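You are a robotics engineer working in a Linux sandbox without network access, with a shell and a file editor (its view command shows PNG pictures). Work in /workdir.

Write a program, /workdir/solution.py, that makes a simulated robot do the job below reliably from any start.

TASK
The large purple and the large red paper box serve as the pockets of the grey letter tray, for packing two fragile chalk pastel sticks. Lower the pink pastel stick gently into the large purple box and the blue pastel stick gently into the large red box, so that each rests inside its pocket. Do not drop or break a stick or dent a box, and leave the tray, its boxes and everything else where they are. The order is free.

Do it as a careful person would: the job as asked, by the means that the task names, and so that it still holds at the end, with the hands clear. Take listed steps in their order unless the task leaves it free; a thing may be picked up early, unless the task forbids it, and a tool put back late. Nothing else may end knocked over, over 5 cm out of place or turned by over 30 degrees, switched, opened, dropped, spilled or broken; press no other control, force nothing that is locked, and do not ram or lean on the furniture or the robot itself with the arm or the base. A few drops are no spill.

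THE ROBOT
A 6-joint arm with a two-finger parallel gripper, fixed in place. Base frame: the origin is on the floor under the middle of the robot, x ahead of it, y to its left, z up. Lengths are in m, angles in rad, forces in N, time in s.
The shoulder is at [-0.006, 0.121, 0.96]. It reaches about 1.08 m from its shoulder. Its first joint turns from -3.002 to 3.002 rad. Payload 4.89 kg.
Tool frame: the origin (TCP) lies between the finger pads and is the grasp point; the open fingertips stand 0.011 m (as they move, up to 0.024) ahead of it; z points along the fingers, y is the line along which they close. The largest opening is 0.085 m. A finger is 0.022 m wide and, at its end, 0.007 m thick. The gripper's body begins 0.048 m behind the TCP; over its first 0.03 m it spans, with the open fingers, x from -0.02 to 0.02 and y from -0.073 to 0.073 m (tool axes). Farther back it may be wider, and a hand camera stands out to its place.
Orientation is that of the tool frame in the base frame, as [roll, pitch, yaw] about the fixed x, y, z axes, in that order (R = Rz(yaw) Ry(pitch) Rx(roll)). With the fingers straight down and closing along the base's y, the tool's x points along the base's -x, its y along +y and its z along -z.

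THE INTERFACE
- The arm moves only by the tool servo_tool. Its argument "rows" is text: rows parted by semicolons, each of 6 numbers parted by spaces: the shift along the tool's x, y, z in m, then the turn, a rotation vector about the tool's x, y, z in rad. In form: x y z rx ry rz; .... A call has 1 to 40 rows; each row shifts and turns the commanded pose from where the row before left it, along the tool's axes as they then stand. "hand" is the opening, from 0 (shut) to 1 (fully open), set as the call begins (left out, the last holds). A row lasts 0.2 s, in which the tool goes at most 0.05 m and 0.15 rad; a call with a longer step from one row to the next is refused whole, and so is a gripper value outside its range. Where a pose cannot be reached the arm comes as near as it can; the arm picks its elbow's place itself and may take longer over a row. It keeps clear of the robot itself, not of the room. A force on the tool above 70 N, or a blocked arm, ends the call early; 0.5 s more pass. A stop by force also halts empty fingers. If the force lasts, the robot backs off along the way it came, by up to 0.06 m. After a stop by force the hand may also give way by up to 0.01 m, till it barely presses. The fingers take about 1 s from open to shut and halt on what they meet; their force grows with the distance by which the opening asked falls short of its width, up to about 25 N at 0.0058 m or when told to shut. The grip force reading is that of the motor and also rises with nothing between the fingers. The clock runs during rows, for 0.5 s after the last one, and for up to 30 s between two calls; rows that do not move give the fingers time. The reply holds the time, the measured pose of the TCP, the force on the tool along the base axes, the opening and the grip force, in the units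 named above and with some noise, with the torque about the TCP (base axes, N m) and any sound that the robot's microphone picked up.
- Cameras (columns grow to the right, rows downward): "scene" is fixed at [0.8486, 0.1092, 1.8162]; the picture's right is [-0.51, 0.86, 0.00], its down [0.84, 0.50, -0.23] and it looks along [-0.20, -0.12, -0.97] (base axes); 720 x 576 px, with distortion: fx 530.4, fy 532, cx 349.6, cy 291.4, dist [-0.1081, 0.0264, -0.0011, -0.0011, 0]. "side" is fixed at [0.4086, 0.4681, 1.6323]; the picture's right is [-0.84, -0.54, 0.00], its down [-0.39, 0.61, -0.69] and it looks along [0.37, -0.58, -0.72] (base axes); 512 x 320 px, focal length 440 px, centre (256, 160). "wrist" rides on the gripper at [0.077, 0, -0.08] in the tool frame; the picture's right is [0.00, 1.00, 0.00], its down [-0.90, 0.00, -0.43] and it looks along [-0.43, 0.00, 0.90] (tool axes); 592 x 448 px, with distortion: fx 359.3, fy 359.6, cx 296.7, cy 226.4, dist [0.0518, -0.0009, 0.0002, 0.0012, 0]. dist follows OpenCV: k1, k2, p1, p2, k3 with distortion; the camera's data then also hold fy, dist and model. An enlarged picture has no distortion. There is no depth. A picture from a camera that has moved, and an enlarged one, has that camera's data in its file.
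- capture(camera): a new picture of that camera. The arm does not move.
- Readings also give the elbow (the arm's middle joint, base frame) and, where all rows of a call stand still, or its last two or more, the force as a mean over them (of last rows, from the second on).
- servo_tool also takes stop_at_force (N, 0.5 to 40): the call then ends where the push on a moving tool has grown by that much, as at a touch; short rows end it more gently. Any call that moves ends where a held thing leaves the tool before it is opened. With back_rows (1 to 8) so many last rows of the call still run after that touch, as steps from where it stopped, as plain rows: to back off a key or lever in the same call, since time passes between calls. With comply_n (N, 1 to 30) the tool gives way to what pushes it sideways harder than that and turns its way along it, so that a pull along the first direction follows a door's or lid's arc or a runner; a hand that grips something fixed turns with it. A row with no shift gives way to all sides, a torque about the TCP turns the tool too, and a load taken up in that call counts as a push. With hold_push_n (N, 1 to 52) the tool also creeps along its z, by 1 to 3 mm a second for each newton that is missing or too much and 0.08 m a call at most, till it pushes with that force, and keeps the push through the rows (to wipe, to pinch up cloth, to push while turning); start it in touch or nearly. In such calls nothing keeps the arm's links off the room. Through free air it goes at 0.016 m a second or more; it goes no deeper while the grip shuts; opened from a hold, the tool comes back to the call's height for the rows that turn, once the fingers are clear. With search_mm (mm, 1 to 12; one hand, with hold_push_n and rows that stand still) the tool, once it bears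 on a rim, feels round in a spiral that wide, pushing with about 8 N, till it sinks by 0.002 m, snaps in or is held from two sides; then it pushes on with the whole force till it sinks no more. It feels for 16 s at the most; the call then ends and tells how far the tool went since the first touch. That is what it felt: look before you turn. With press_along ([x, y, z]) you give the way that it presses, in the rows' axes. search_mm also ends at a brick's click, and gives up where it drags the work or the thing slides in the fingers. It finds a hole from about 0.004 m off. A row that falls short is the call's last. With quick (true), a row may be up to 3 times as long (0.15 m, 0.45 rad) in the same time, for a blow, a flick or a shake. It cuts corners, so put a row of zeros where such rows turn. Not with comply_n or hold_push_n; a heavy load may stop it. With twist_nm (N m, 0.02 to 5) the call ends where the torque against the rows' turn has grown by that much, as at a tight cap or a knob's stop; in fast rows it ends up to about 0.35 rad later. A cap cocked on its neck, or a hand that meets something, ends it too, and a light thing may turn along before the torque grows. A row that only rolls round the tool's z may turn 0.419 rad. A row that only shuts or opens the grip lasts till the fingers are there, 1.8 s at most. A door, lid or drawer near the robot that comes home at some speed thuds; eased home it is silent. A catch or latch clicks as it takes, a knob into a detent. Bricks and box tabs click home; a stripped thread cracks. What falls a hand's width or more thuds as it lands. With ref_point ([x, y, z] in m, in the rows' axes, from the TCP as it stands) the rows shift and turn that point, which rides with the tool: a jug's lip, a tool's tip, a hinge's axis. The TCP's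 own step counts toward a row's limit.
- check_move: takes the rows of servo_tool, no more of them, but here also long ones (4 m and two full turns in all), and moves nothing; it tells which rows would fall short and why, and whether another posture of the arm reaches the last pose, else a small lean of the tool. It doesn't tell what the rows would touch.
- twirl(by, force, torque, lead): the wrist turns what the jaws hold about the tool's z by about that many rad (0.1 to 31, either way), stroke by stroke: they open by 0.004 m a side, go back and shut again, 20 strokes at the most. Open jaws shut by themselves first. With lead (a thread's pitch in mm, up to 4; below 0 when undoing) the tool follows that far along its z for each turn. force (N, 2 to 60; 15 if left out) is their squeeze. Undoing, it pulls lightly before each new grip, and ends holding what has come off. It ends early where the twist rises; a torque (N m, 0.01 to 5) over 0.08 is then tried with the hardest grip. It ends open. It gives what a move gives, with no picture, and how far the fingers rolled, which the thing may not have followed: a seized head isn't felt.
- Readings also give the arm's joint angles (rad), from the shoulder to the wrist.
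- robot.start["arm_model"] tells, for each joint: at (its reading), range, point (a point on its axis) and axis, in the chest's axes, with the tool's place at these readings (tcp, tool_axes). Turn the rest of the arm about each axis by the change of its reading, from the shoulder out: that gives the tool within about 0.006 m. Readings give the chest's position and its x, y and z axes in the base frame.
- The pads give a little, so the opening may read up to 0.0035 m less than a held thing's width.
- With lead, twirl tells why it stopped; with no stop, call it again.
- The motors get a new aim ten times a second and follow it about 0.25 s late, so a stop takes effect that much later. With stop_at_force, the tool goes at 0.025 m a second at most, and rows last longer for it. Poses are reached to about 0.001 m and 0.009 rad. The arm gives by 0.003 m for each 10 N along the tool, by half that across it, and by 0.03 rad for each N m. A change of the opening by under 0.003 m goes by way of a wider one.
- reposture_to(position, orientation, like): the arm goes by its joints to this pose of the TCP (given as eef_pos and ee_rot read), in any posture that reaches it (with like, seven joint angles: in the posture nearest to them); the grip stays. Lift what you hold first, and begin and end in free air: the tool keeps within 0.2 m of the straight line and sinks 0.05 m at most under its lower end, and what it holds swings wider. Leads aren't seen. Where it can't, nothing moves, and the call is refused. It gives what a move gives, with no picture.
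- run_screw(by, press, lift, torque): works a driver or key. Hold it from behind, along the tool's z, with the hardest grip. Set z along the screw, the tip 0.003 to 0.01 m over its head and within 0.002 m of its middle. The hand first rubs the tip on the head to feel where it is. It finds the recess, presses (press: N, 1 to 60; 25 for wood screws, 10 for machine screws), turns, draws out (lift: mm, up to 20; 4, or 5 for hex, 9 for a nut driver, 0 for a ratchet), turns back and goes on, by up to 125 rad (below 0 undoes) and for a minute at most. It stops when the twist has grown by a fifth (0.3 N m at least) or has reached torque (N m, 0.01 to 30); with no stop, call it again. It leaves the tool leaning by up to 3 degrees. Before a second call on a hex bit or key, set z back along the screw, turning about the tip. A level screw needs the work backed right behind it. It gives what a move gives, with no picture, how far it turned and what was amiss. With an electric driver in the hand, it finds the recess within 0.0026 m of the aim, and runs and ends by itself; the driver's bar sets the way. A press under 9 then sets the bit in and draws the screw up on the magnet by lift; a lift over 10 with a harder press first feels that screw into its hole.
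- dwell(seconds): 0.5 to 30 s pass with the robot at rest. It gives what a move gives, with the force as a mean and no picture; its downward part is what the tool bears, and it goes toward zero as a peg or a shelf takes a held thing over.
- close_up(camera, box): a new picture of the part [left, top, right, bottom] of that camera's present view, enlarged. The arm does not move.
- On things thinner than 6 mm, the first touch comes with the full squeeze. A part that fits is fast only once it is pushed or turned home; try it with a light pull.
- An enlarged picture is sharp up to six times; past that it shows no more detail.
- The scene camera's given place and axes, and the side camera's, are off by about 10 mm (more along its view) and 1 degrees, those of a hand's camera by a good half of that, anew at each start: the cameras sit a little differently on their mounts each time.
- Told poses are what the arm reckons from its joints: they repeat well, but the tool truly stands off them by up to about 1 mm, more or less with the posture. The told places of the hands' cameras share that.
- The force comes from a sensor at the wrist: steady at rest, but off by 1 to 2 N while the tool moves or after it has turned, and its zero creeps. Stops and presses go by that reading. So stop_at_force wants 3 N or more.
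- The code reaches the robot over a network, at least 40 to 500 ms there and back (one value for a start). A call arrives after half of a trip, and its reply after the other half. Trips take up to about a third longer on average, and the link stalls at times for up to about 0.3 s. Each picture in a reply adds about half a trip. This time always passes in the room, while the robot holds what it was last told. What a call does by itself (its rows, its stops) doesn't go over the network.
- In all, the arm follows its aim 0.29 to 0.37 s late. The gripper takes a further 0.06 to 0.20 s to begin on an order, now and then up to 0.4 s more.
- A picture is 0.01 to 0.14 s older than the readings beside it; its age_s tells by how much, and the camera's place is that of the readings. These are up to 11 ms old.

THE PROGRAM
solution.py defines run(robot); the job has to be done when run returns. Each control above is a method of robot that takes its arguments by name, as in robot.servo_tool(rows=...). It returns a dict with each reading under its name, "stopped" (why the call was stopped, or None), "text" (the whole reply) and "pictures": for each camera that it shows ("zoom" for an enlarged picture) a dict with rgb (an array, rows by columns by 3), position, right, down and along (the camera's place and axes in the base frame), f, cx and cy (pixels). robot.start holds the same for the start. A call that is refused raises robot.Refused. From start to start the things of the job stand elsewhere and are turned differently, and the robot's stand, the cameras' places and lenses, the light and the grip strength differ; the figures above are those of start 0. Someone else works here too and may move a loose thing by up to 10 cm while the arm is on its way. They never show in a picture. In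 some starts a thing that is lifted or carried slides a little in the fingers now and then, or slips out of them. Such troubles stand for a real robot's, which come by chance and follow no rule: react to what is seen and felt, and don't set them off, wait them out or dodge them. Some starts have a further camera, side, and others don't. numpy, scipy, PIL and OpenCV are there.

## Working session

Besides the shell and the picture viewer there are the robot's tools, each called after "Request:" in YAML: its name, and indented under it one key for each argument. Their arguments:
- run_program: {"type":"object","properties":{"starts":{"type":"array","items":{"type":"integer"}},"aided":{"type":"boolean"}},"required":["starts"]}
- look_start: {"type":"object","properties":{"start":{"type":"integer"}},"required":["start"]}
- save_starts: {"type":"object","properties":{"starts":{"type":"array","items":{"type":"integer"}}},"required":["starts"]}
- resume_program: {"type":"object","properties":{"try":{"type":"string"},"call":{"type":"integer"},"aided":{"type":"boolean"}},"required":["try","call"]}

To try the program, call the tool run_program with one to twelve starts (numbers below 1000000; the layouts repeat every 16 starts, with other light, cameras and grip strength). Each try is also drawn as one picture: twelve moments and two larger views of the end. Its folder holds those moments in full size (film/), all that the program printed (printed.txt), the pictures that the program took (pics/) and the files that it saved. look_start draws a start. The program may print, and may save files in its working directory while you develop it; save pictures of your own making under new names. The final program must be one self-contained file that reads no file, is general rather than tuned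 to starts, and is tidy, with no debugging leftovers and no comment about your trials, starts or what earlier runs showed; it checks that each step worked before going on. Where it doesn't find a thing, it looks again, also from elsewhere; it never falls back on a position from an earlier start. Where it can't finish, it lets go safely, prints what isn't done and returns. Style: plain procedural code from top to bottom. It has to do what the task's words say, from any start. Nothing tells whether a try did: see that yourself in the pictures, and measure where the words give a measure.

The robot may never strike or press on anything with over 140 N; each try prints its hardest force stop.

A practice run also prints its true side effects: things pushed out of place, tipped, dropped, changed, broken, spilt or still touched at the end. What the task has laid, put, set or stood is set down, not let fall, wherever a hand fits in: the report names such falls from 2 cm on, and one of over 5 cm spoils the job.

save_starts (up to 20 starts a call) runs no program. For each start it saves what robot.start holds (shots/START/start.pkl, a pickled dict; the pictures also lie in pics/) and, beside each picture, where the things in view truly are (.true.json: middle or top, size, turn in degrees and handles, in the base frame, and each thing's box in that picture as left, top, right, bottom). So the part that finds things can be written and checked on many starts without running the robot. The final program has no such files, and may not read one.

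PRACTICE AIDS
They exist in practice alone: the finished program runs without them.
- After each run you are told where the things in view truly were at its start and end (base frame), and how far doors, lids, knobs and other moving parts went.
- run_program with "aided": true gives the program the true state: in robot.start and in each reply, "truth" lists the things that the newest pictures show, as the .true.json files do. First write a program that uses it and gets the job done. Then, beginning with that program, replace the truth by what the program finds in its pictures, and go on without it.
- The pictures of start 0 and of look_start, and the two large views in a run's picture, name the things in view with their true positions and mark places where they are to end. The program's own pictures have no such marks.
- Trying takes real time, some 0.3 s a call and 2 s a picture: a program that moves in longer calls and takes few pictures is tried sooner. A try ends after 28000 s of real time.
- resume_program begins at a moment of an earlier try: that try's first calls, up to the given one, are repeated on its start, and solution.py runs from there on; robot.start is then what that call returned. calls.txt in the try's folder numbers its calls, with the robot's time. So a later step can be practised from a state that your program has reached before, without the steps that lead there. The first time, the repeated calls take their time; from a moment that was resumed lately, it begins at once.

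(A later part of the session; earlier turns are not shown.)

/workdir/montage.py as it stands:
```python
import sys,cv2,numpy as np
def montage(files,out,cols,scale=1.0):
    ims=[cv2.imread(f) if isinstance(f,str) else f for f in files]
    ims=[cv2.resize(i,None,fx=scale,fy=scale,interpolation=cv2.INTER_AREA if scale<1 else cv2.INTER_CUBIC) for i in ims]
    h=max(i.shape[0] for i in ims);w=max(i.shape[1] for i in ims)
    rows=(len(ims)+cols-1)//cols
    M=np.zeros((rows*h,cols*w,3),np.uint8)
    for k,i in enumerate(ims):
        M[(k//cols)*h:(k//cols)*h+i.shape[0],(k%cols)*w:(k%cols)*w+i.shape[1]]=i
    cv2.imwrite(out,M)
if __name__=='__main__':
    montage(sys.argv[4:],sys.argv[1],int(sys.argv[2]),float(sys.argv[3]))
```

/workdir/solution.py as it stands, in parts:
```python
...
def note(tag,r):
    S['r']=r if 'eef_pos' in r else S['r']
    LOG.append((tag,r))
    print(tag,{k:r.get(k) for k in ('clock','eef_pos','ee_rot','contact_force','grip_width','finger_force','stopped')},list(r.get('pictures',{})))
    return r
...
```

```bash
cd /workdir/runs/002_start0; ls . | head; grep -v '^cap' printed.txt | cut -c1-260 | sed "s/'//g; s/contact_force/F/; s/grip_width/w/; s/finger_force/ff/; s/stopped: None//; s/eef_pos//; s/ee_rot//" | head -150
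```

```text
calls.txt
film
film.png
log.pkl
pics
printed.txt
solution.py
start {clock: 0.0, : [0.4886, 0.3851, 1.0065], : [-3.142, 0.0, 3.14], F: [0.0, 0.0, 0.0], w: 0.0852, ff: 0.0, } [scene, wrist, side]
[{name: pink pastel stick, centre: [0.785, -0.14, 0.755], size: [0.06, 0.01, 0.01], yaw: 0.0, tilt: 0, foot_top_z: [0.75, 0.76]}, {name: purple large paper box, centre: [0.89, 0.03, 0.772], size: [0.074, 0.075, 0.036], yaw: -90.0, tilt
   aim [ 0.785 -0.14   0.905]
over {clock: 4.4, : [0.7856, -0.1398, 0.9052], : [-3.142, 0.0, 3.14], F: [-0.4, 0.6, -0.2], w: 0.0852, ff: 0.1, } []
clock: 4.4
: [0.7856, -0.1398, 0.9052]
: [-3.142, 0.0, 3.14]
F: [-0.4, 0.6, -0.2]
mean force: [0.27, -0.04, -0.27]
wrist_torque: [-0.09, -0.04, -0.01]
w: 0.0852
ff: 0.1
joint angles: [-0.372, 0.667, 0.0, 1.286, 1.953, 1.571, -0.372]
elbow: [0.3071, -0.0889, 1.2939]
joints allow a turn about the tools z of: [3.316, -2.618]
chest position: [-0.0, 0.0001, 0.96]
chest axes: [[1.0, -0.0001, 0.0], [0.0001, 1.0, 0.0], [0.0, 0.0, 1.0]]
taken [stopped, text, taken, truth, pictures]
hand 0.0850 {clock: 6.3, : [0.7855, -0.1396, 0.9052], : [-3.142, 0.0, 3.14], F: [-0.4, 0.2, -0.4], w: 0.0852, ff: 0.0, } []
hand 0.0600 {clock: 8.8, : [0.7855, -0.1396, 0.9052], : [-3.142, 0.0, 3.14], F: [0.5, 0.0, -0.5], w: 0.0605, ff: 0.1, } []
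hand 0.0300 {clock: 11.2, : [0.7855, -0.1396, 0.9052], : [-3.142, 0.0, 3.14], F: [0.7, 0.0, -0.2], w: 0.0305, ff: 0.0, } []
hand 0.0100 {clock: 13.7, : [0.7855, -0.1396, 0.9052], : [-3.142, 0.0, 3.14], F: [0.1, 0.1, 0.0], w: 0.0101, ff: 0.0, } []
hand 0.0000 {clock: 15.8, : [0.7855, -0.1396, 0.9052], : [-3.142, 0.0, 3.14], F: [0.1, -0.1, -0.4], w: 0.0, ff: 19.0, } []
hand 0.0300 {clock: 18.2, : [0.7855, -0.1396, 0.9052], : [-3.142, 0.0, 3.14], F: [0.0, -0.3, -0.2], w: 0.03, ff: 0.0, } []
   aim [ 0.785 -0.14   0.825]
over2 {clock: 20.1, : [0.785, -0.1402, 0.8248], : [-3.142, 0.0, 3.14], F: [0.7, -0.5, -0.3], w: 0.03, ff: 0.0, } []
   aim [ 0.785 -0.14   0.781]
over3 {clock: 22.4, : [0.7851, -0.1402, 0.7816], : [3.141, 0.0, -3.135], F: [-0.2, 0.5, 0.0], w: 0.03, ff: 0.1, } []
   aim [ 0.785 -0.14   0.776]
probe {clock: 23.9, : [0.7842, -0.139, 0.7754], : [3.141, 0.0, 3.14], F: [-0.2, -0.3, -0.3], w: 0.03, ff: 0.0, } []
   aim [ 0.785 -0.14   0.775]
probe {clock: 25.3, : [0.7856, -0.1411, 0.7755], : [3.141, 0.0, 3.14], F: [-0.7, 0.0, -0.5], w: 0.03, ff: 0.1, } []
   aim [ 0.785 -0.14   0.774]
probe {clock: 26.7, : [0.7847, -0.1394, 0.7739], : [3.141, 0.0, 3.14], F: [0.4, -0.4, 0.8], w: 0.03, ff: 0.3, } []
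   aim [ 0.785 -0.14   0.773]
probe {clock: 28.1, : [0.7851, -0.1398, 0.7739], : [3.141, 0.0, 3.14], F: [0.1, 0.4, 2.0], w: 0.03, ff: 0.0, } []
   aim [ 0.785 -0.14   0.772]
probe {clock: 29.4, : [0.7852, -0.1399, 0.7739], : [3.141, 0.002, -3.134], F: [-1.6, 0.1, 6.1], w: 0.03, ff: 0.3, } []
   aim [ 0.785 -0.14   0.771]
probe {clock: 30.8, : [0.7854, -0.1402, 0.7738], : [-3.141, 0.002, -3.14], F: [-3.2, 0.8, 12.0], w: 0.0305, ff: 1.3, } []
clock: 30.8
: [0.7854, -0.1402, 0.7738]
: [-3.141, 0.002, -3.14]
F: [-3.2, 0.8, 12.0]
mean force: [-3.14, 0.78, 11.78]
wrist_torque: [0.1, 0.08, 0.1]
w: 0.0305
ff: 1.3
joint angles: [-0.374, 0.824, 0.0, 1.386, 2.21, 1.571, -0.375]
elbow: [0.3531, -0.1068, 1.2492]
joints allow a turn about the tools z of: [3.316, -2.618]
chest position: [-0.0003, 0.0002, 0.96]
chest axes: [[1.0, 0.0, 0.0004], [0.0, 1.0, -0.0001], [-0.0004, 0.0001, 1.0]]
   aim [ 0.785 -0.14   0.776]
grasp {clock: 32.2, : [0.7855, -0.1401, 0.7738], : [-3.141, 0.002, 3.142], F: [-2.1, 0.7, 8.4], w: 0.03, ff: 0.4, } []
hand 0.0160 {clock: 33.7, : [0.7851, -0.1404, 0.7747], : [-3.138, -0.002, 3.138], F: [0.2, -0.7, 0.2], w: 0.0161, ff: 0.0, stopped: stopped in row 2: the held thing left the tool; the commanded pose is
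hand 0.0120 {clock: 35.7, : [0.785, -0.1403, 0.7747], : [-3.138, -0.002, 3.138], F: [-0.3, -0.2, 0.0], w: 0.012, ff: 0.0, } []
hand 0.0085 {clock: 37.4, : [0.7851, -0.1403, 0.7747], : [-3.138, -0.002, 3.138], F: [0.1, -0.6, 0.1], w: 0.0084, ff: 0.0, } []
   aim [ 0.785 -0.14   0.855]
lift {clock: 40.0, : [0.7852, -0.1402, 0.8553], : [-3.138, -0.002, 3.138], F: [0.3, -0.1, -0.8], w: 0.0084, ff: 0.0, } []
   aim [0.89  0.03  0.855]
carry {clock: 43.3, : [0.8898, 0.0303, 0.8554], : [-3.142, 0.004, -2.349], F: [-0.9, 1.7, 0.0], w: 0.0084, ff: 0.1, } []
   aim [0.89 0.03 0.82]
low {clock: 45.4, : [0.8897, 0.0304, 0.82], : [-3.141, 0.003, -2.358], F: [-0.9, 1.4, 0.2], w: 0.0084, ff: 0.1, } []
   aim [0.89  0.03  0.786]
low {clock: 48.2, : [0.8903, 0.0297, 0.786], : [-3.141, 0.003, -2.358], F: [-0.6, 1.5, 0.2], w: 0.0084, ff: 0.0, } []
   aim [0.89  0.03  0.783]
probe {clock: 49.7, : [0.8901, 0.0293, 0.7833], : [3.138, -0.005, -2.358], F: [-1.0, 1.6, 0.5], w: 0.0084, ff: 0.0, } []
   aim [0.89  0.03  0.782]
probe {clock: 51.1, : [0.8899, 0.0303, 0.7815], : [3.141, 0.003, -2.358], F: [-1.0, 1.5, 0.8], w: 0.0084, ff: 0.1, } []
   aim [0.89  0.03  0.781]
probe {clock: 52.4, : [0.8898, 0.0305, 0.7814], : [-3.138, -0.005, -2.351], F: [-0.2, 1.1, -0.6], w: 0.0084, ff: 0.2, } []
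   aim [0.89 0.03 0.78]
probe {clock: 53.8, : [0.8904, 0.0295, 0.78], : [3.141, 0.003, -2.358], F: [-0.7, 1.8, 0.0], w: 0.0084, ff: 0.0, } []
   aim [0.89  0.03  0.779]
probe {clock: 55.2, : [0.8899, 0.0302, 0.7799], : [3.141, 0.003, -2.358], F: [-0.1, 0.5, 2.2], w: 0.0084, ff: 0.1, } []
hand 0.0180 {clock: 57.5, : [0.8897, 0.0304, 0.7798], : [3.141, 0.002, -2.358], F: [-1.1, 1.2, 2.6], w: 0.018, ff: 0.2, } []
   aim [0.89 0.03 0.88]
up {clock: 61.0, : [0.8899, 0.0304, 0.8789], : [-3.141, -0.005, -2.358], F: [-0.5, 1.0, 0.0], w: 0.0185, ff: 0.0, } []
   aim [ 0.809 -0.399  0.905]
over {clock: 65.0, : [0.81, -0.3994, 0.9041], : [3.138, 0.002, 2.478], F: [-0.1, -1.1, 0.0], w: 0.0185, ff: 0.1, } []
clock: 65.0
: [0.81, -0.3994, 0.9041]
: [3.138, 0.002, 2.478]
F: [-0.1, -1.1, 0.0]
mean force: [0.16, -1.43, -0.43]
wrist_torque: [0.16, -0.03, -0.03]
w: 0.0185
ff: 0.1
joint angles: [-0.649, 0.969, 0.0, 0.742, 1.712, 1.567, 0.014]
elbow: [0.343, -0.206, 1.2008]
joints allow a turn about the tools z of: [2.967, -2.967]
chest position: [-0.0, 0.0001, 0.96]
chest axes: [[1.0, -0.0001, 0.0], [0.0001, 1.0, 0.0], [0.0, 0.0, 1.0]]
taken [stopped, text, taken, truth, pictures]
hand 0.0850 {clock: 68.1, : [0.8101, -0.3992, 0.9041], : [3.138, 0.002, 2.48], F: [-0.1, -1.3, -0.2], w: 0.0852, ff: 0.1, } []
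hand 0.0600 {clock: 70.4, : [0.8101, -0.3992, 0.9041], : [3.138, 0.002, 2.48], F: [0.1, -1.1, -0.5], w: 0.06, ff: 0.0, } []
hand 0.0300 {clock: 73.0, : [0.8101, -0.3992, 0.9041], : [3.138, 0.002, 2.48], F: [0.1, -1.1, -0.5], w: 0.03, ff: 0.2, } []
hand 0.0100 {clock: 75.3, : [0.8101, -0.3993, 0.9041], : [3.138, 0.002, 2.48], F: [0.2, -1.4, -0.7], w: 0.0101, ff: 0.1, } []
hand 0.0000 {clock: 77.4, : [0.8101, -0.3992, 0.9041], : [3.138, 0.002, 2.48], F: [0.7, -1.7, -0.7], w: 0.0, ff: 19.5, } []
hand 0.0300 {clock: 80.0, : [0.8101, -0.3992, 0.9041], : [3.138, 0.002, 2.48], F: [0.4, -1.4, -0.5], w: 0.03, ff: 0.1, } []
   aim [ 0.809 -0.399  0.825]
over2 {clock: 81.8, : [0.8088, -0.3991, 0.8248], : [3.138, 0.002, 2.48], F: [0.8, -1.9, -0.1], w: 0.03, ff: 0.0, } []
   aim [ 0.809 -0.399  0.781]
over3 {clock: 84.1, : [0.8085, -0.3991, 0.7813], : [-3.137, -0.002, 2.48], F: [0.5, -1.3, 0.0], w: 0.03, ff: 0.1, } []
   aim [ 0.809 -0.399  0.776]
probe {clock: 85.6, : [0.8095, -0.3986, 0.7753], : [-3.137, -0.002, 2.48], F: [0.3, -1.0, -0.4], w: 0.03, ff: 0.0, } []
   aim [ 0.809 -0.399  0.775]
probe {clock: 87.0, : [0.8085, -0.399, 0.7752], : [3.138, 0.002, 2.471], F: [0.9, -2.0, -0.3], w: 0.03, ff: 0.1, } []
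   aim [ 0.809 -0.399  0.774]
probe {clock: 88.4, : [0.8092, -0.3998, 0.7743], : [3.138, 0.002, 2.48], F: [0.7, -1.4, -0.1], w: 0.03, ff: 0.2, } []
   aim [ 0.809 -0.399  0.773]
probe {clock: 89.7, : [0.8095, -0.3987, 0.7743], : [-3.136, 0.0, 2.478], F: [0.7, -3.1, 2.3], w: 0.0295, ff: 0.0, } []
   aim [ 0.809 -0.399  0.772]
probe {clock: 91.1, : [0.8094, -0.3989, 0.7742], : [3.136, -0.002, 2.48], F: [1.2, -1.7, 5.3], w: 0.03, ff: 0.4, } []
   aim [ 0.809 -0.399  0.771]
probe {clock: 92.5, : [0.8093, -0.3989, 0.7741], : [3.141, 0.0, 2.48], F: [-0.5, 0.1, 13.0], w: 0.0305, ff: 0.4, } []
clock: 92.5
: [0.8093, -0.3989, 0.7741]
: [3.141, 0.0, 2.48]
F: [-0.5, 0.1, 13.0]
mean force: [-0.34, -0.02, 11.93]
wrist_torque: [0.3, 0.06, -0.05]
w: 0.0305
ff: 0.4
joint angles: [-0.648, 1.079, 0.0, 0.871, 1.95, 1.571, 0.014]
elbow: [0.3631, -0.2199, 1.1608]
joints allow a turn about the tools z of: [2.967, -2.967]
chest position: [-0.0003, 0.0003, 0.96]
chest axes: [[1.0, 0.0, 0.0004], [0.0, 1.0, -0.0002], [-0.0004, 0.0002, 1.0]]
   aim [ 0.809 -0.399  0.776]
grasp {clock: 93.8, : [0.8093, -0.3988, 0.7741], : [3.141, 0.002, 2.48], F: [2.2, -2.5, 8.6], w: 0.03, ff: 0.0, } []
hand 0.0160 {clock: 96.9, : [0.8089, -0.3991, 0.7749], : [3.141, -0.002, 2.48], F: [0.2, 0.0, 10.4], w: 0.0149, ff: 2.1, } []
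hand 0.0120 {clock: 99.5, : [0.8087, -0.3995, 0.7749], : [3.141, 0.0, 2.48], F: [1.7, -3.6, 9.1], w: 0.0113, ff: 0.3, } []
hand 0.0070 {clock: 101.9, : [0.809, -0.399, 0.7749], : [-3.141, 0.003, 2.48], F: [0.4, -2.8, 10.5], w: 0.0101, ff: 12.7, } []
   aim [ 0.809 -0.399  0.855]
lift {clock: 104.4, : [0.8082, -0.3989, 0.8494], : [3.138, -0.007, 2.471], F: [0.7, -1.4, -0.5], w: 0.0101, ff: 11.9, } []
   aim [0.89  0.17  0.855]
carry {clock: 111.6, : [0.8884, 0.17, 0.8525], : [-3.138, -0.002, 2.361], F: [0.5, -1.7, -0.4], w: 0.0101, ff: 12.6, } []
   aim [0.89 0.17 0.82]
low {clock: 113.7, : [0.8895, 0.1693, 0.8197], : [-3.138, -0.002, 2.353], F: [0.7, -1.5, -0.6], w: 0.0101, ff: 11.9, } []
   aim [0.89  0.17  0.786]
low {clock: 116.4, : [0.8906, 0.1707, 0.7857], : [3.139, 0.009, 2.353], F: [0.4, -1.9, -0.2], w: 0.0101, ff: 12.4, } []
   aim [0.89  0.17  0.783]
probe {clock: 118.0, : [0.8898, 0.1701, 0.7838], : [-3.138, -0.002, 2.361], F: [0.7, -1.9, 0.0], w: 0.0101, ff: 11.8, } []
   aim [0.89  0.17  0.782]
probe {clock: 119.3, : [0.8901, 0.1694, 0.7819], : [3.14, -0.002, 2.356], F: [0.5, -1.5, 0.0], w: 0.0101, ff: 12.3, } []
   aim [0.89  0.17  0.781]
probe {clock: 120.7, : [0.8898, 0.1701, 0.781], : [3.14, -0.002, 2.356], F: [0.1, -1.1, -0.5], w: 0.0101, ff: 12.2, } []
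   aim [0.89 0.17 0.78]
```

View /workdir/runs/002_start0/film.png

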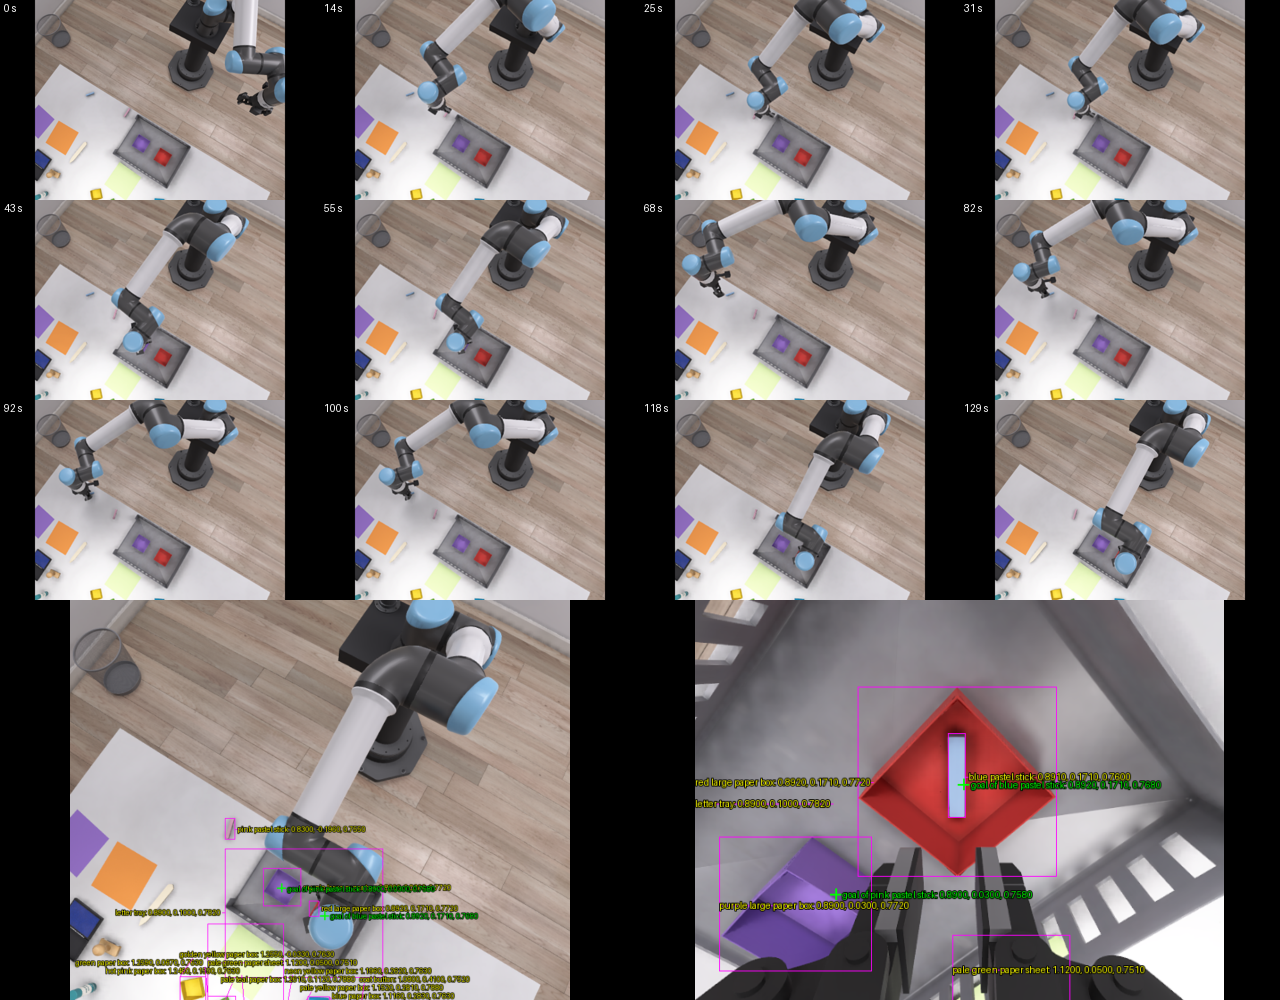

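```bash
cd /workdir/runs/002_start0; python3 -c "
import pickle,sys
sys.path.insert(0,'/workdir')
from montage import montage
L=pickle.load(open('log.pkl','rb'))
last={}
ims=[]
for i,(t,r) in enumerate(L):
    for x in r.get('truth',[]):
        if 'stick' in x['name'] or 'large' in x['name']:
            v=(x['centre'],x['yaw'],x['tilt'])
            if last.get(x['name'])!=v: print(i,t,r.get('clock'),r.get('eef_pos'),x['name'],v)
            last[x['name']]=v
    if r.get('stopped'): print(i,r['stopped'])
    if t=='cap' and 'wrist' in r['pictures']: ims.append(r['pictures']['wrist']['rgb'][...,::-1])
for t,r in L[-12:-1]: print(t,r.get('eef_pos'),r.get('mean force'),r.get('grip_width'),r.get('finger_force'))
print(len(ims),list(L[1][1]))
montage([ims[i] for i in (1,3,5,8,22,23,24,25,26,27,28,29)],'/workdir/view/a.png',4,0.8)
"
```

```text
0 start 0.0 [0.4886, 0.3851, 1.0065] pink pastel stick ([0.785, -0.14, 0.755], 0.0, 0)
0 start 0.0 [0.4886, 0.3851, 1.0065] purple large paper box ([0.89, 0.03, 0.772], -90.0, 0)
0 start 0.0 [0.4886, 0.3851, 1.0065] blue pastel stick ([0.809, -0.399, 0.755], 142.0, 0)
0 start 0.0 [0.4886, 0.3851, 1.0065] red large paper box ([0.89, 0.17, 0.772], -90.0, 0)
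17 over3 22.4 [0.7851, -0.1402, 0.7816] pink pastel stick ([0.83, -0.196, 0.755], 17.0, 0)
26 stopped in row 2: the held thing left the tool; the commanded pose is now the measured one
77 lift 104.4 [0.8082, -0.3989, 0.8494] blue pastel stick ([0.808, -0.398, 0.83], 142.0, 1)
79 carry 111.6 [0.8884, 0.17, 0.8525] blue pastel stick ([0.888, 0.17, 0.833], 135.0, 0)
81 low 113.7 [0.8895, 0.1693, 0.8197] blue pastel stick ([0.889, 0.17, 0.8], 135.0, 0)
83 low 116.4 [0.8906, 0.1707, 0.7857] blue pastel stick ([0.89, 0.171, 0.766], 135.0, 0)
85 probe 118.0 [0.8898, 0.1701, 0.7838] blue pastel stick ([0.889, 0.17, 0.764], 135.0, 0)
86 probe 119.3 [0.8901, 0.1694, 0.7819] blue pastel stick ([0.89, 0.17, 0.762], 135.0, 0)
87 probe 120.7 [0.8898, 0.1701, 0.781] blue pastel stick ([0.889, 0.17, 0.761], 135.0, 0)
88 probe 122.1 [0.8898, 0.1703, 0.7798] blue pastel stick ([0.889, 0.17, 0.76], 135.0, 0)
89 probe 123.4 [0.8903, 0.1696, 0.7799] blue pastel stick ([0.89, 0.17, 0.76], 135.0, 0)
89 probe 123.4 [0.8903, 0.1696, 0.7799] red large paper box ([0.89, 0.169, 0.772], -90.0, 0)
91 hand 0.0180 125.6 [0.8902, 0.1691, 0.7797] blue pastel stick ([0.891, 0.171, 0.76], 135.0, 0)
91 hand 0.0180 125.6 [0.8902, 0.1691, 0.7797] red large paper box ([0.892, 0.171, 0.772], -90.0, 0)
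low [0.8906, 0.1707, 0.7857] [0.69, -1.9, -0.29] 0.0101 12.4
cap None None None None
probe [0.8898, 0.1701, 0.7838] [0.84, -1.69, -0.16] 0.0101 11.8
probe [0.8901, 0.1694, 0.7819] [0.81, -1.75, -0.11] 0.0101 12.3
probe [0.8898, 0.1701, 0.781] [0.39, -1.18, -0.27] 0.0101 12.2
probe [0.8898, 0.1703, 0.7798] [0.62, -1.18, 0.45] 0.0101 12.1
probe [0.8903, 0.1696, 0.7799] [0.16, -0.67, 2.14] 0.0101 11.8
cap None None None None
hand 0.0180 [0.8902, 0.1691, 0.7797] [0.3, -2.07, 2.26] 0.0185 0.0
cap None None None None
up [0.8897, 0.1704, 0.8792] [0.35, -1.8, -0.44] 0.0185 0.1
32 ['stopped', 'text', 'clock', 'eef_pos', 'ee_rot', 'contact_force', 'mean force', 'wrist_torque', 'grip_width', 'finger_force', 'joint angles', 'elbow', "joints allow a turn about the tool's z of", 'chest position', 'chest axes', 'truth', 'pictures']
```

View /workdir/view/a.png

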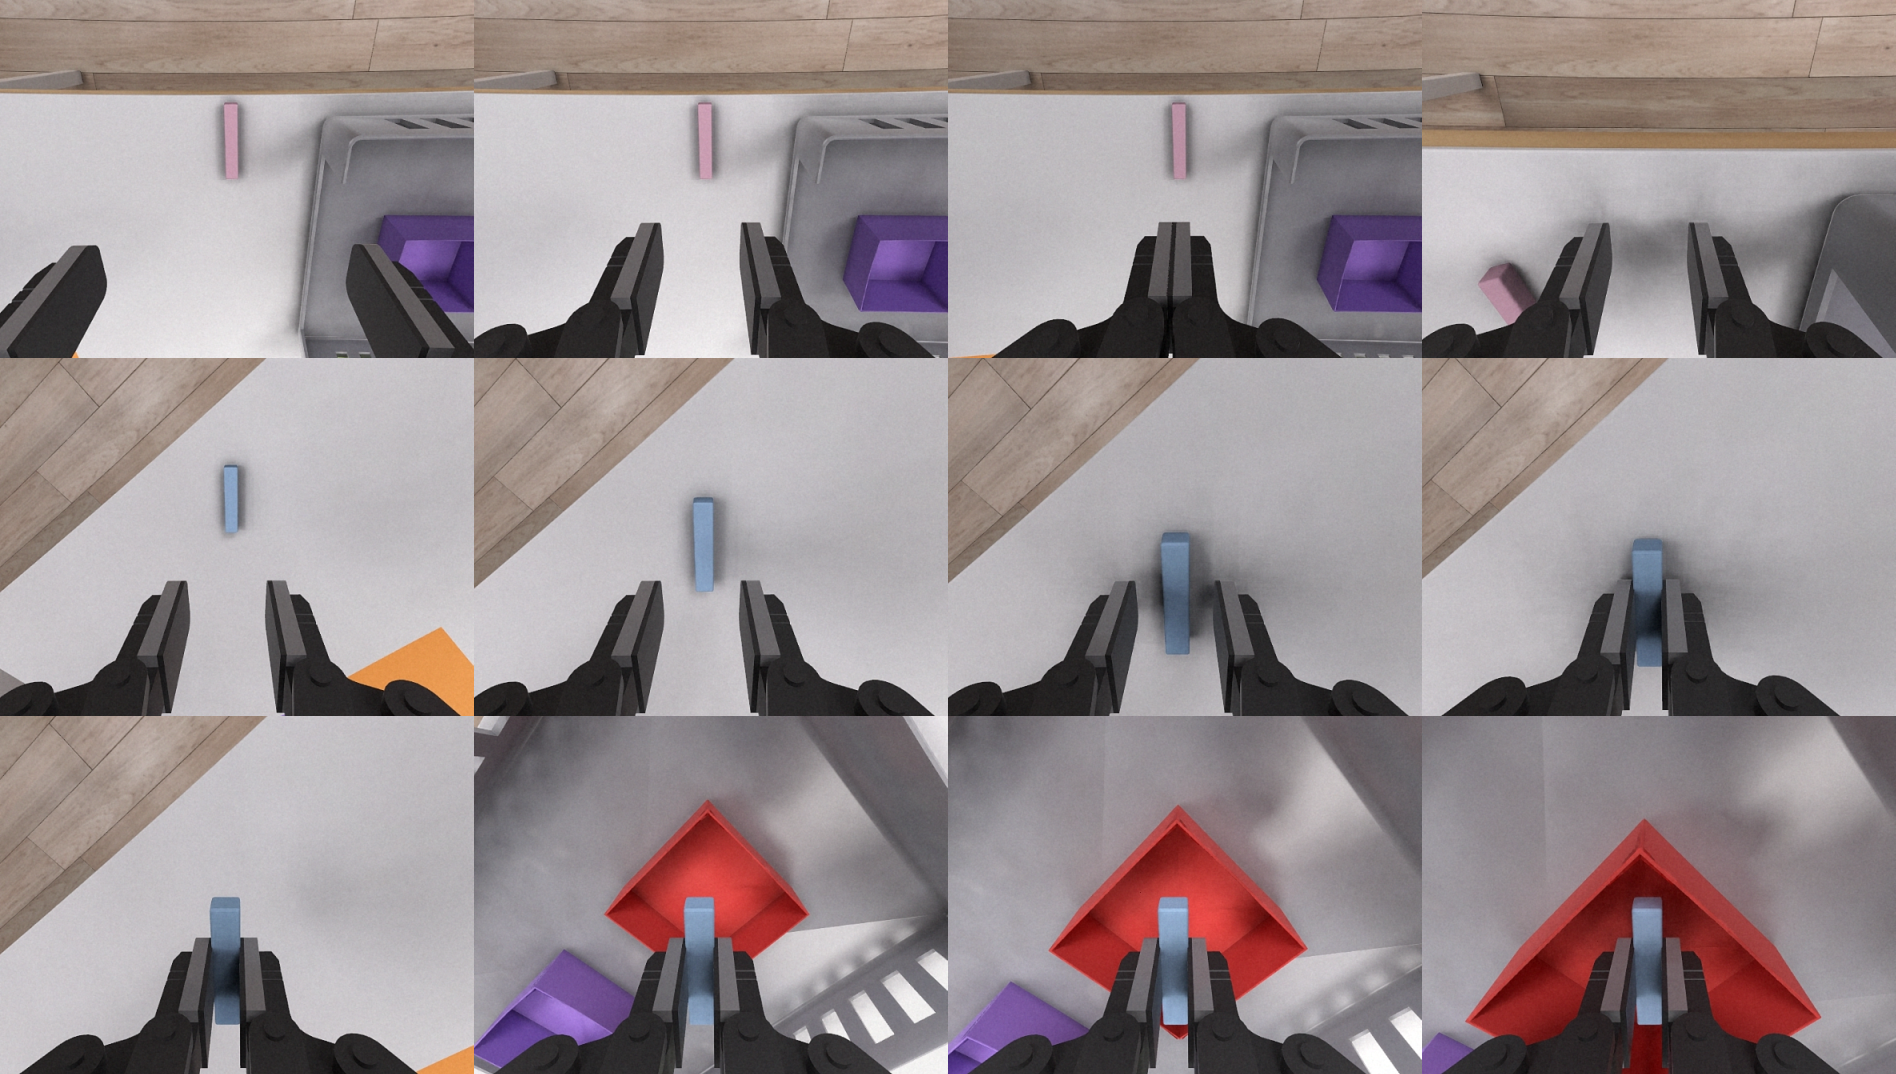

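```bash
cd /workdir; cat > solution.py <<'E'
import pickle
import numpy as np
from scipy.spatial.transform import Rotation as Rot
np.set_printoptions(precision=4,suppress=True,linewidth=200)
LOG=[]
S={'T':{}}
DOWN=np.diag([-1.,1,-1])
def note(tag,r):
    S['r']=r if 'eef_pos' in r else S['r']
    r['truth']=[t for t in r.get('truth',[]) if 'stick' in t['name'] or 'large' in t['name'] or 'tray' in t['name']]
    for t in r['truth']: S['T'][t['name']]=t
    LOG.append((tag,r))
    if r.get('stopped'): print(tag,r['clock'],r['eef_pos'],r['stopped'])
    return r
def meas(): return np.array(S['r']['eef_pos']),Rot.from_euler('xyz',S['r']['ee_rot']).as_matrix()
def down(yaw,pitch=0): return Rot.from_euler('z',yaw).as_matrix()@DOWN@Rot.from_euler('y',pitch).as_matrix()
def stretch(p,R):
    W=p-0.242*R[:,2]-[0.06,0,0.96]
    q=np.arctan2(W[1],W[0])-np.arcsin(0.134/np.hypot(*W[:2]))
    n=np.array([-np.sin(q),np.cos(q),0]);a=np.cross(R[:,2],n);a/=np.linalg.norm(a)
    return np.linalg.norm(W-0.1*a-0.134*n)
def go(robot,p,R,tag,step=0.04,**kw):
    p0,R0=S['cmd']
    w=Rot.from_matrix(R0.T@R).as_rotvec()
    n=int(min(38,max(1,np.ceil(np.linalg.norm(p-p0)/step),np.ceil(np.linalg.norm(w)/0.12))))
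    rows=[]
    for i in range(n):
        Ri=R0@Rot.from_rotvec(w*i/n).as_matrix()
        rows.append(np.r_[Ri.T@(p-p0)/n,w/n])
    rows+= [np.zeros(6)]*2
    r=note(tag,robot.servo_tool(rows='; '.join(' '.join('%.6f'%v for v in r) for r in rows),**kw))
    r['aim']=(p,R)
    S['cmd']=meas() if r['stopped'] else (p,R)
    return r
def hand(robot,w,n=3):
    return note('hand %.4f'%w,robot.servo_tool(rows='; '.join(['0 0 0 0 0 0']*n),hand=w/0.085))
def cap(robot,tag,c='wrist'): return note('cap '+tag,robot.capture(camera=c))
def pull(p,R):
    p=np.array(p)
    while stretch(p,R)>0.80: p[:2]-=0.005*p[:2]/np.linalg.norm(p[:2])
    return p
def run(robot):
    note('start',robot.start);S['cmd']=meas()
    T=S['T']
    try:
      m=(np.array(T['purple large paper box']['centre'])+T['red large paper box']['centre'])/2
      br=np.arctan2(m[1],m[0])
      for dy,h,w in ((0,0.22,0.085),(0.9,0.15,0.085),(-0.9,0.15,0.022)):
          R=down(br+dy)
          go(robot,pull(m+[0,0,h]+R[:,0]*(h-0.13)*0.45,R),R,'cal',hand=w/.085);cap(robot,'cal')
      for sn,bn in (('pink pastel stick','purple large paper box'),('blue pastel stick','red large paper box')):
       for att in range(4):
        st=T[sn];bx=T[bn]
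        c=np.array(st['centre']);br=np.arctan2(c[1],c[0]);y=(np.radians(st['yaw'])-br+np.pi/2)%np.pi-np.pi/2+br
        for ph in np.arange(0,-0.6,-0.03):
            R=down(y,ph)
            g=c+[0,0,-0.003+0.011*abs(np.sin(ph))]-R[:,2]*0.0247
            if max(stretch(g,R),stretch(g+[0,0,0.07],R))<0.81: break
        print(sn,'pitch',ph,c,st['yaw'])
        go(robot,pull(g+[0,0,0.13],R),R,'over',hand=.022/.085);cap(robot,'over')
        go(robot,g+[0,0,0.05],R,'over2')
        go(robot,g+[0,0,0.016],R,'over3',step=0.01);cap(robot,'near')
        if np.linalg.norm(np.array(T[sn]['centre'])-c)>0.003:
            print('MOVED',T[sn]);go(robot,g+[0,0,0.07],R,'up');continue
        go(robot,g,R,'grasp',step=0.002)
        r=hand(robot,0.008);print('grip',r['grip_width'],r['finger_force'])
        if go(robot,g+[0,0,0.02],R,'lift',step=0.005)['stopped']: cap(robot,'lost');continue
        if go(robot,g+[0,0,0.078],R,'lift',step=0.01)['stopped']: cap(robot,'lost');continue
        cap(robot,'held')
        b=np.array(T[bn]['centre']);yb=np.radians(T[bn]['yaw'])+np.pi/4
        yb=y+(yb-y+np.pi/4)%(np.pi/2)-np.pi/4
        R=down(yb,ph)
        def aim(z):
            p0,R0=meas();o=R0.T@(np.array(T[sn]['centre'])-p0)
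            return np.r_[T[bn]['centre'][:2],z]-R@o
        if go(robot,aim(0.833),R,'carry',step=0.02)['stopped']: cap(robot,'lost');continue
        cap(robot,'box')
        if go(robot,aim(0.803),R,'low',step=0.01)['stopped']: cap(robot,'lost');continue
        if go(robot,aim(0.764),R,'low',step=0.005)['stopped']: print('lost in box')
        else: go(robot,aim(0.7595),R,'low',step=0.001)
        hand(robot,0.017)
        go(robot,S['cmd'][0]+[0,0,0.10],R,'up',step=0.01);cap(robot,'done')
        break
    finally:
        pickle.dump(LOG,open('log.pkl','wb'))
E
cat > ev.py <<'E'
import pickle,sys,numpy as np
from scipy.spatial.transform import Rotation as Rot
np.set_printoptions(precision=1,suppress=True,linewidth=200)
for d in sys.argv[1:]:
    print('==',d)
    L=pickle.load(open(d+'/log.pkl','rb'));last={};held={}
    for i,(t,r) in enumerate(L):
        if 'eef_pos' not in r: continue
        p=np.array(r['eef_pos']);R=Rot.from_euler('xyz',r['ee_rot']).as_matrix()
        if r.get('stopped'): print('  ',i,t,r['eef_pos'],r['stopped'][:50])
        for x in r.get('truth',[]):
            n=x['name'];c=np.array(x['centre']);o=R.T@(c-p)
            if 'stick' in n and np.linalg.norm(o)<0.045 and r['finger_force']>2:
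                if n in held and (np.linalg.norm(held[n][0]-o)>0.0016 or abs(held[n][1]-x['tilt'])>2): print('  ',i,t,n,'SLID',held[n][0]*1e3,o*1e3,x['tilt'],r['finger_force'])
                held[n]=(o,x['tilt'])
            else:
                held.pop(n,None)
                if n in last and np.linalg.norm(last[n]-c)>0.0016: print('  ',i,t,r['eef_pos'],n,'MOVED',last[n].tolist(),c.tolist(),x['yaw'],x['tilt'])
            last[n]=c
E
```

```text
(no output)
```

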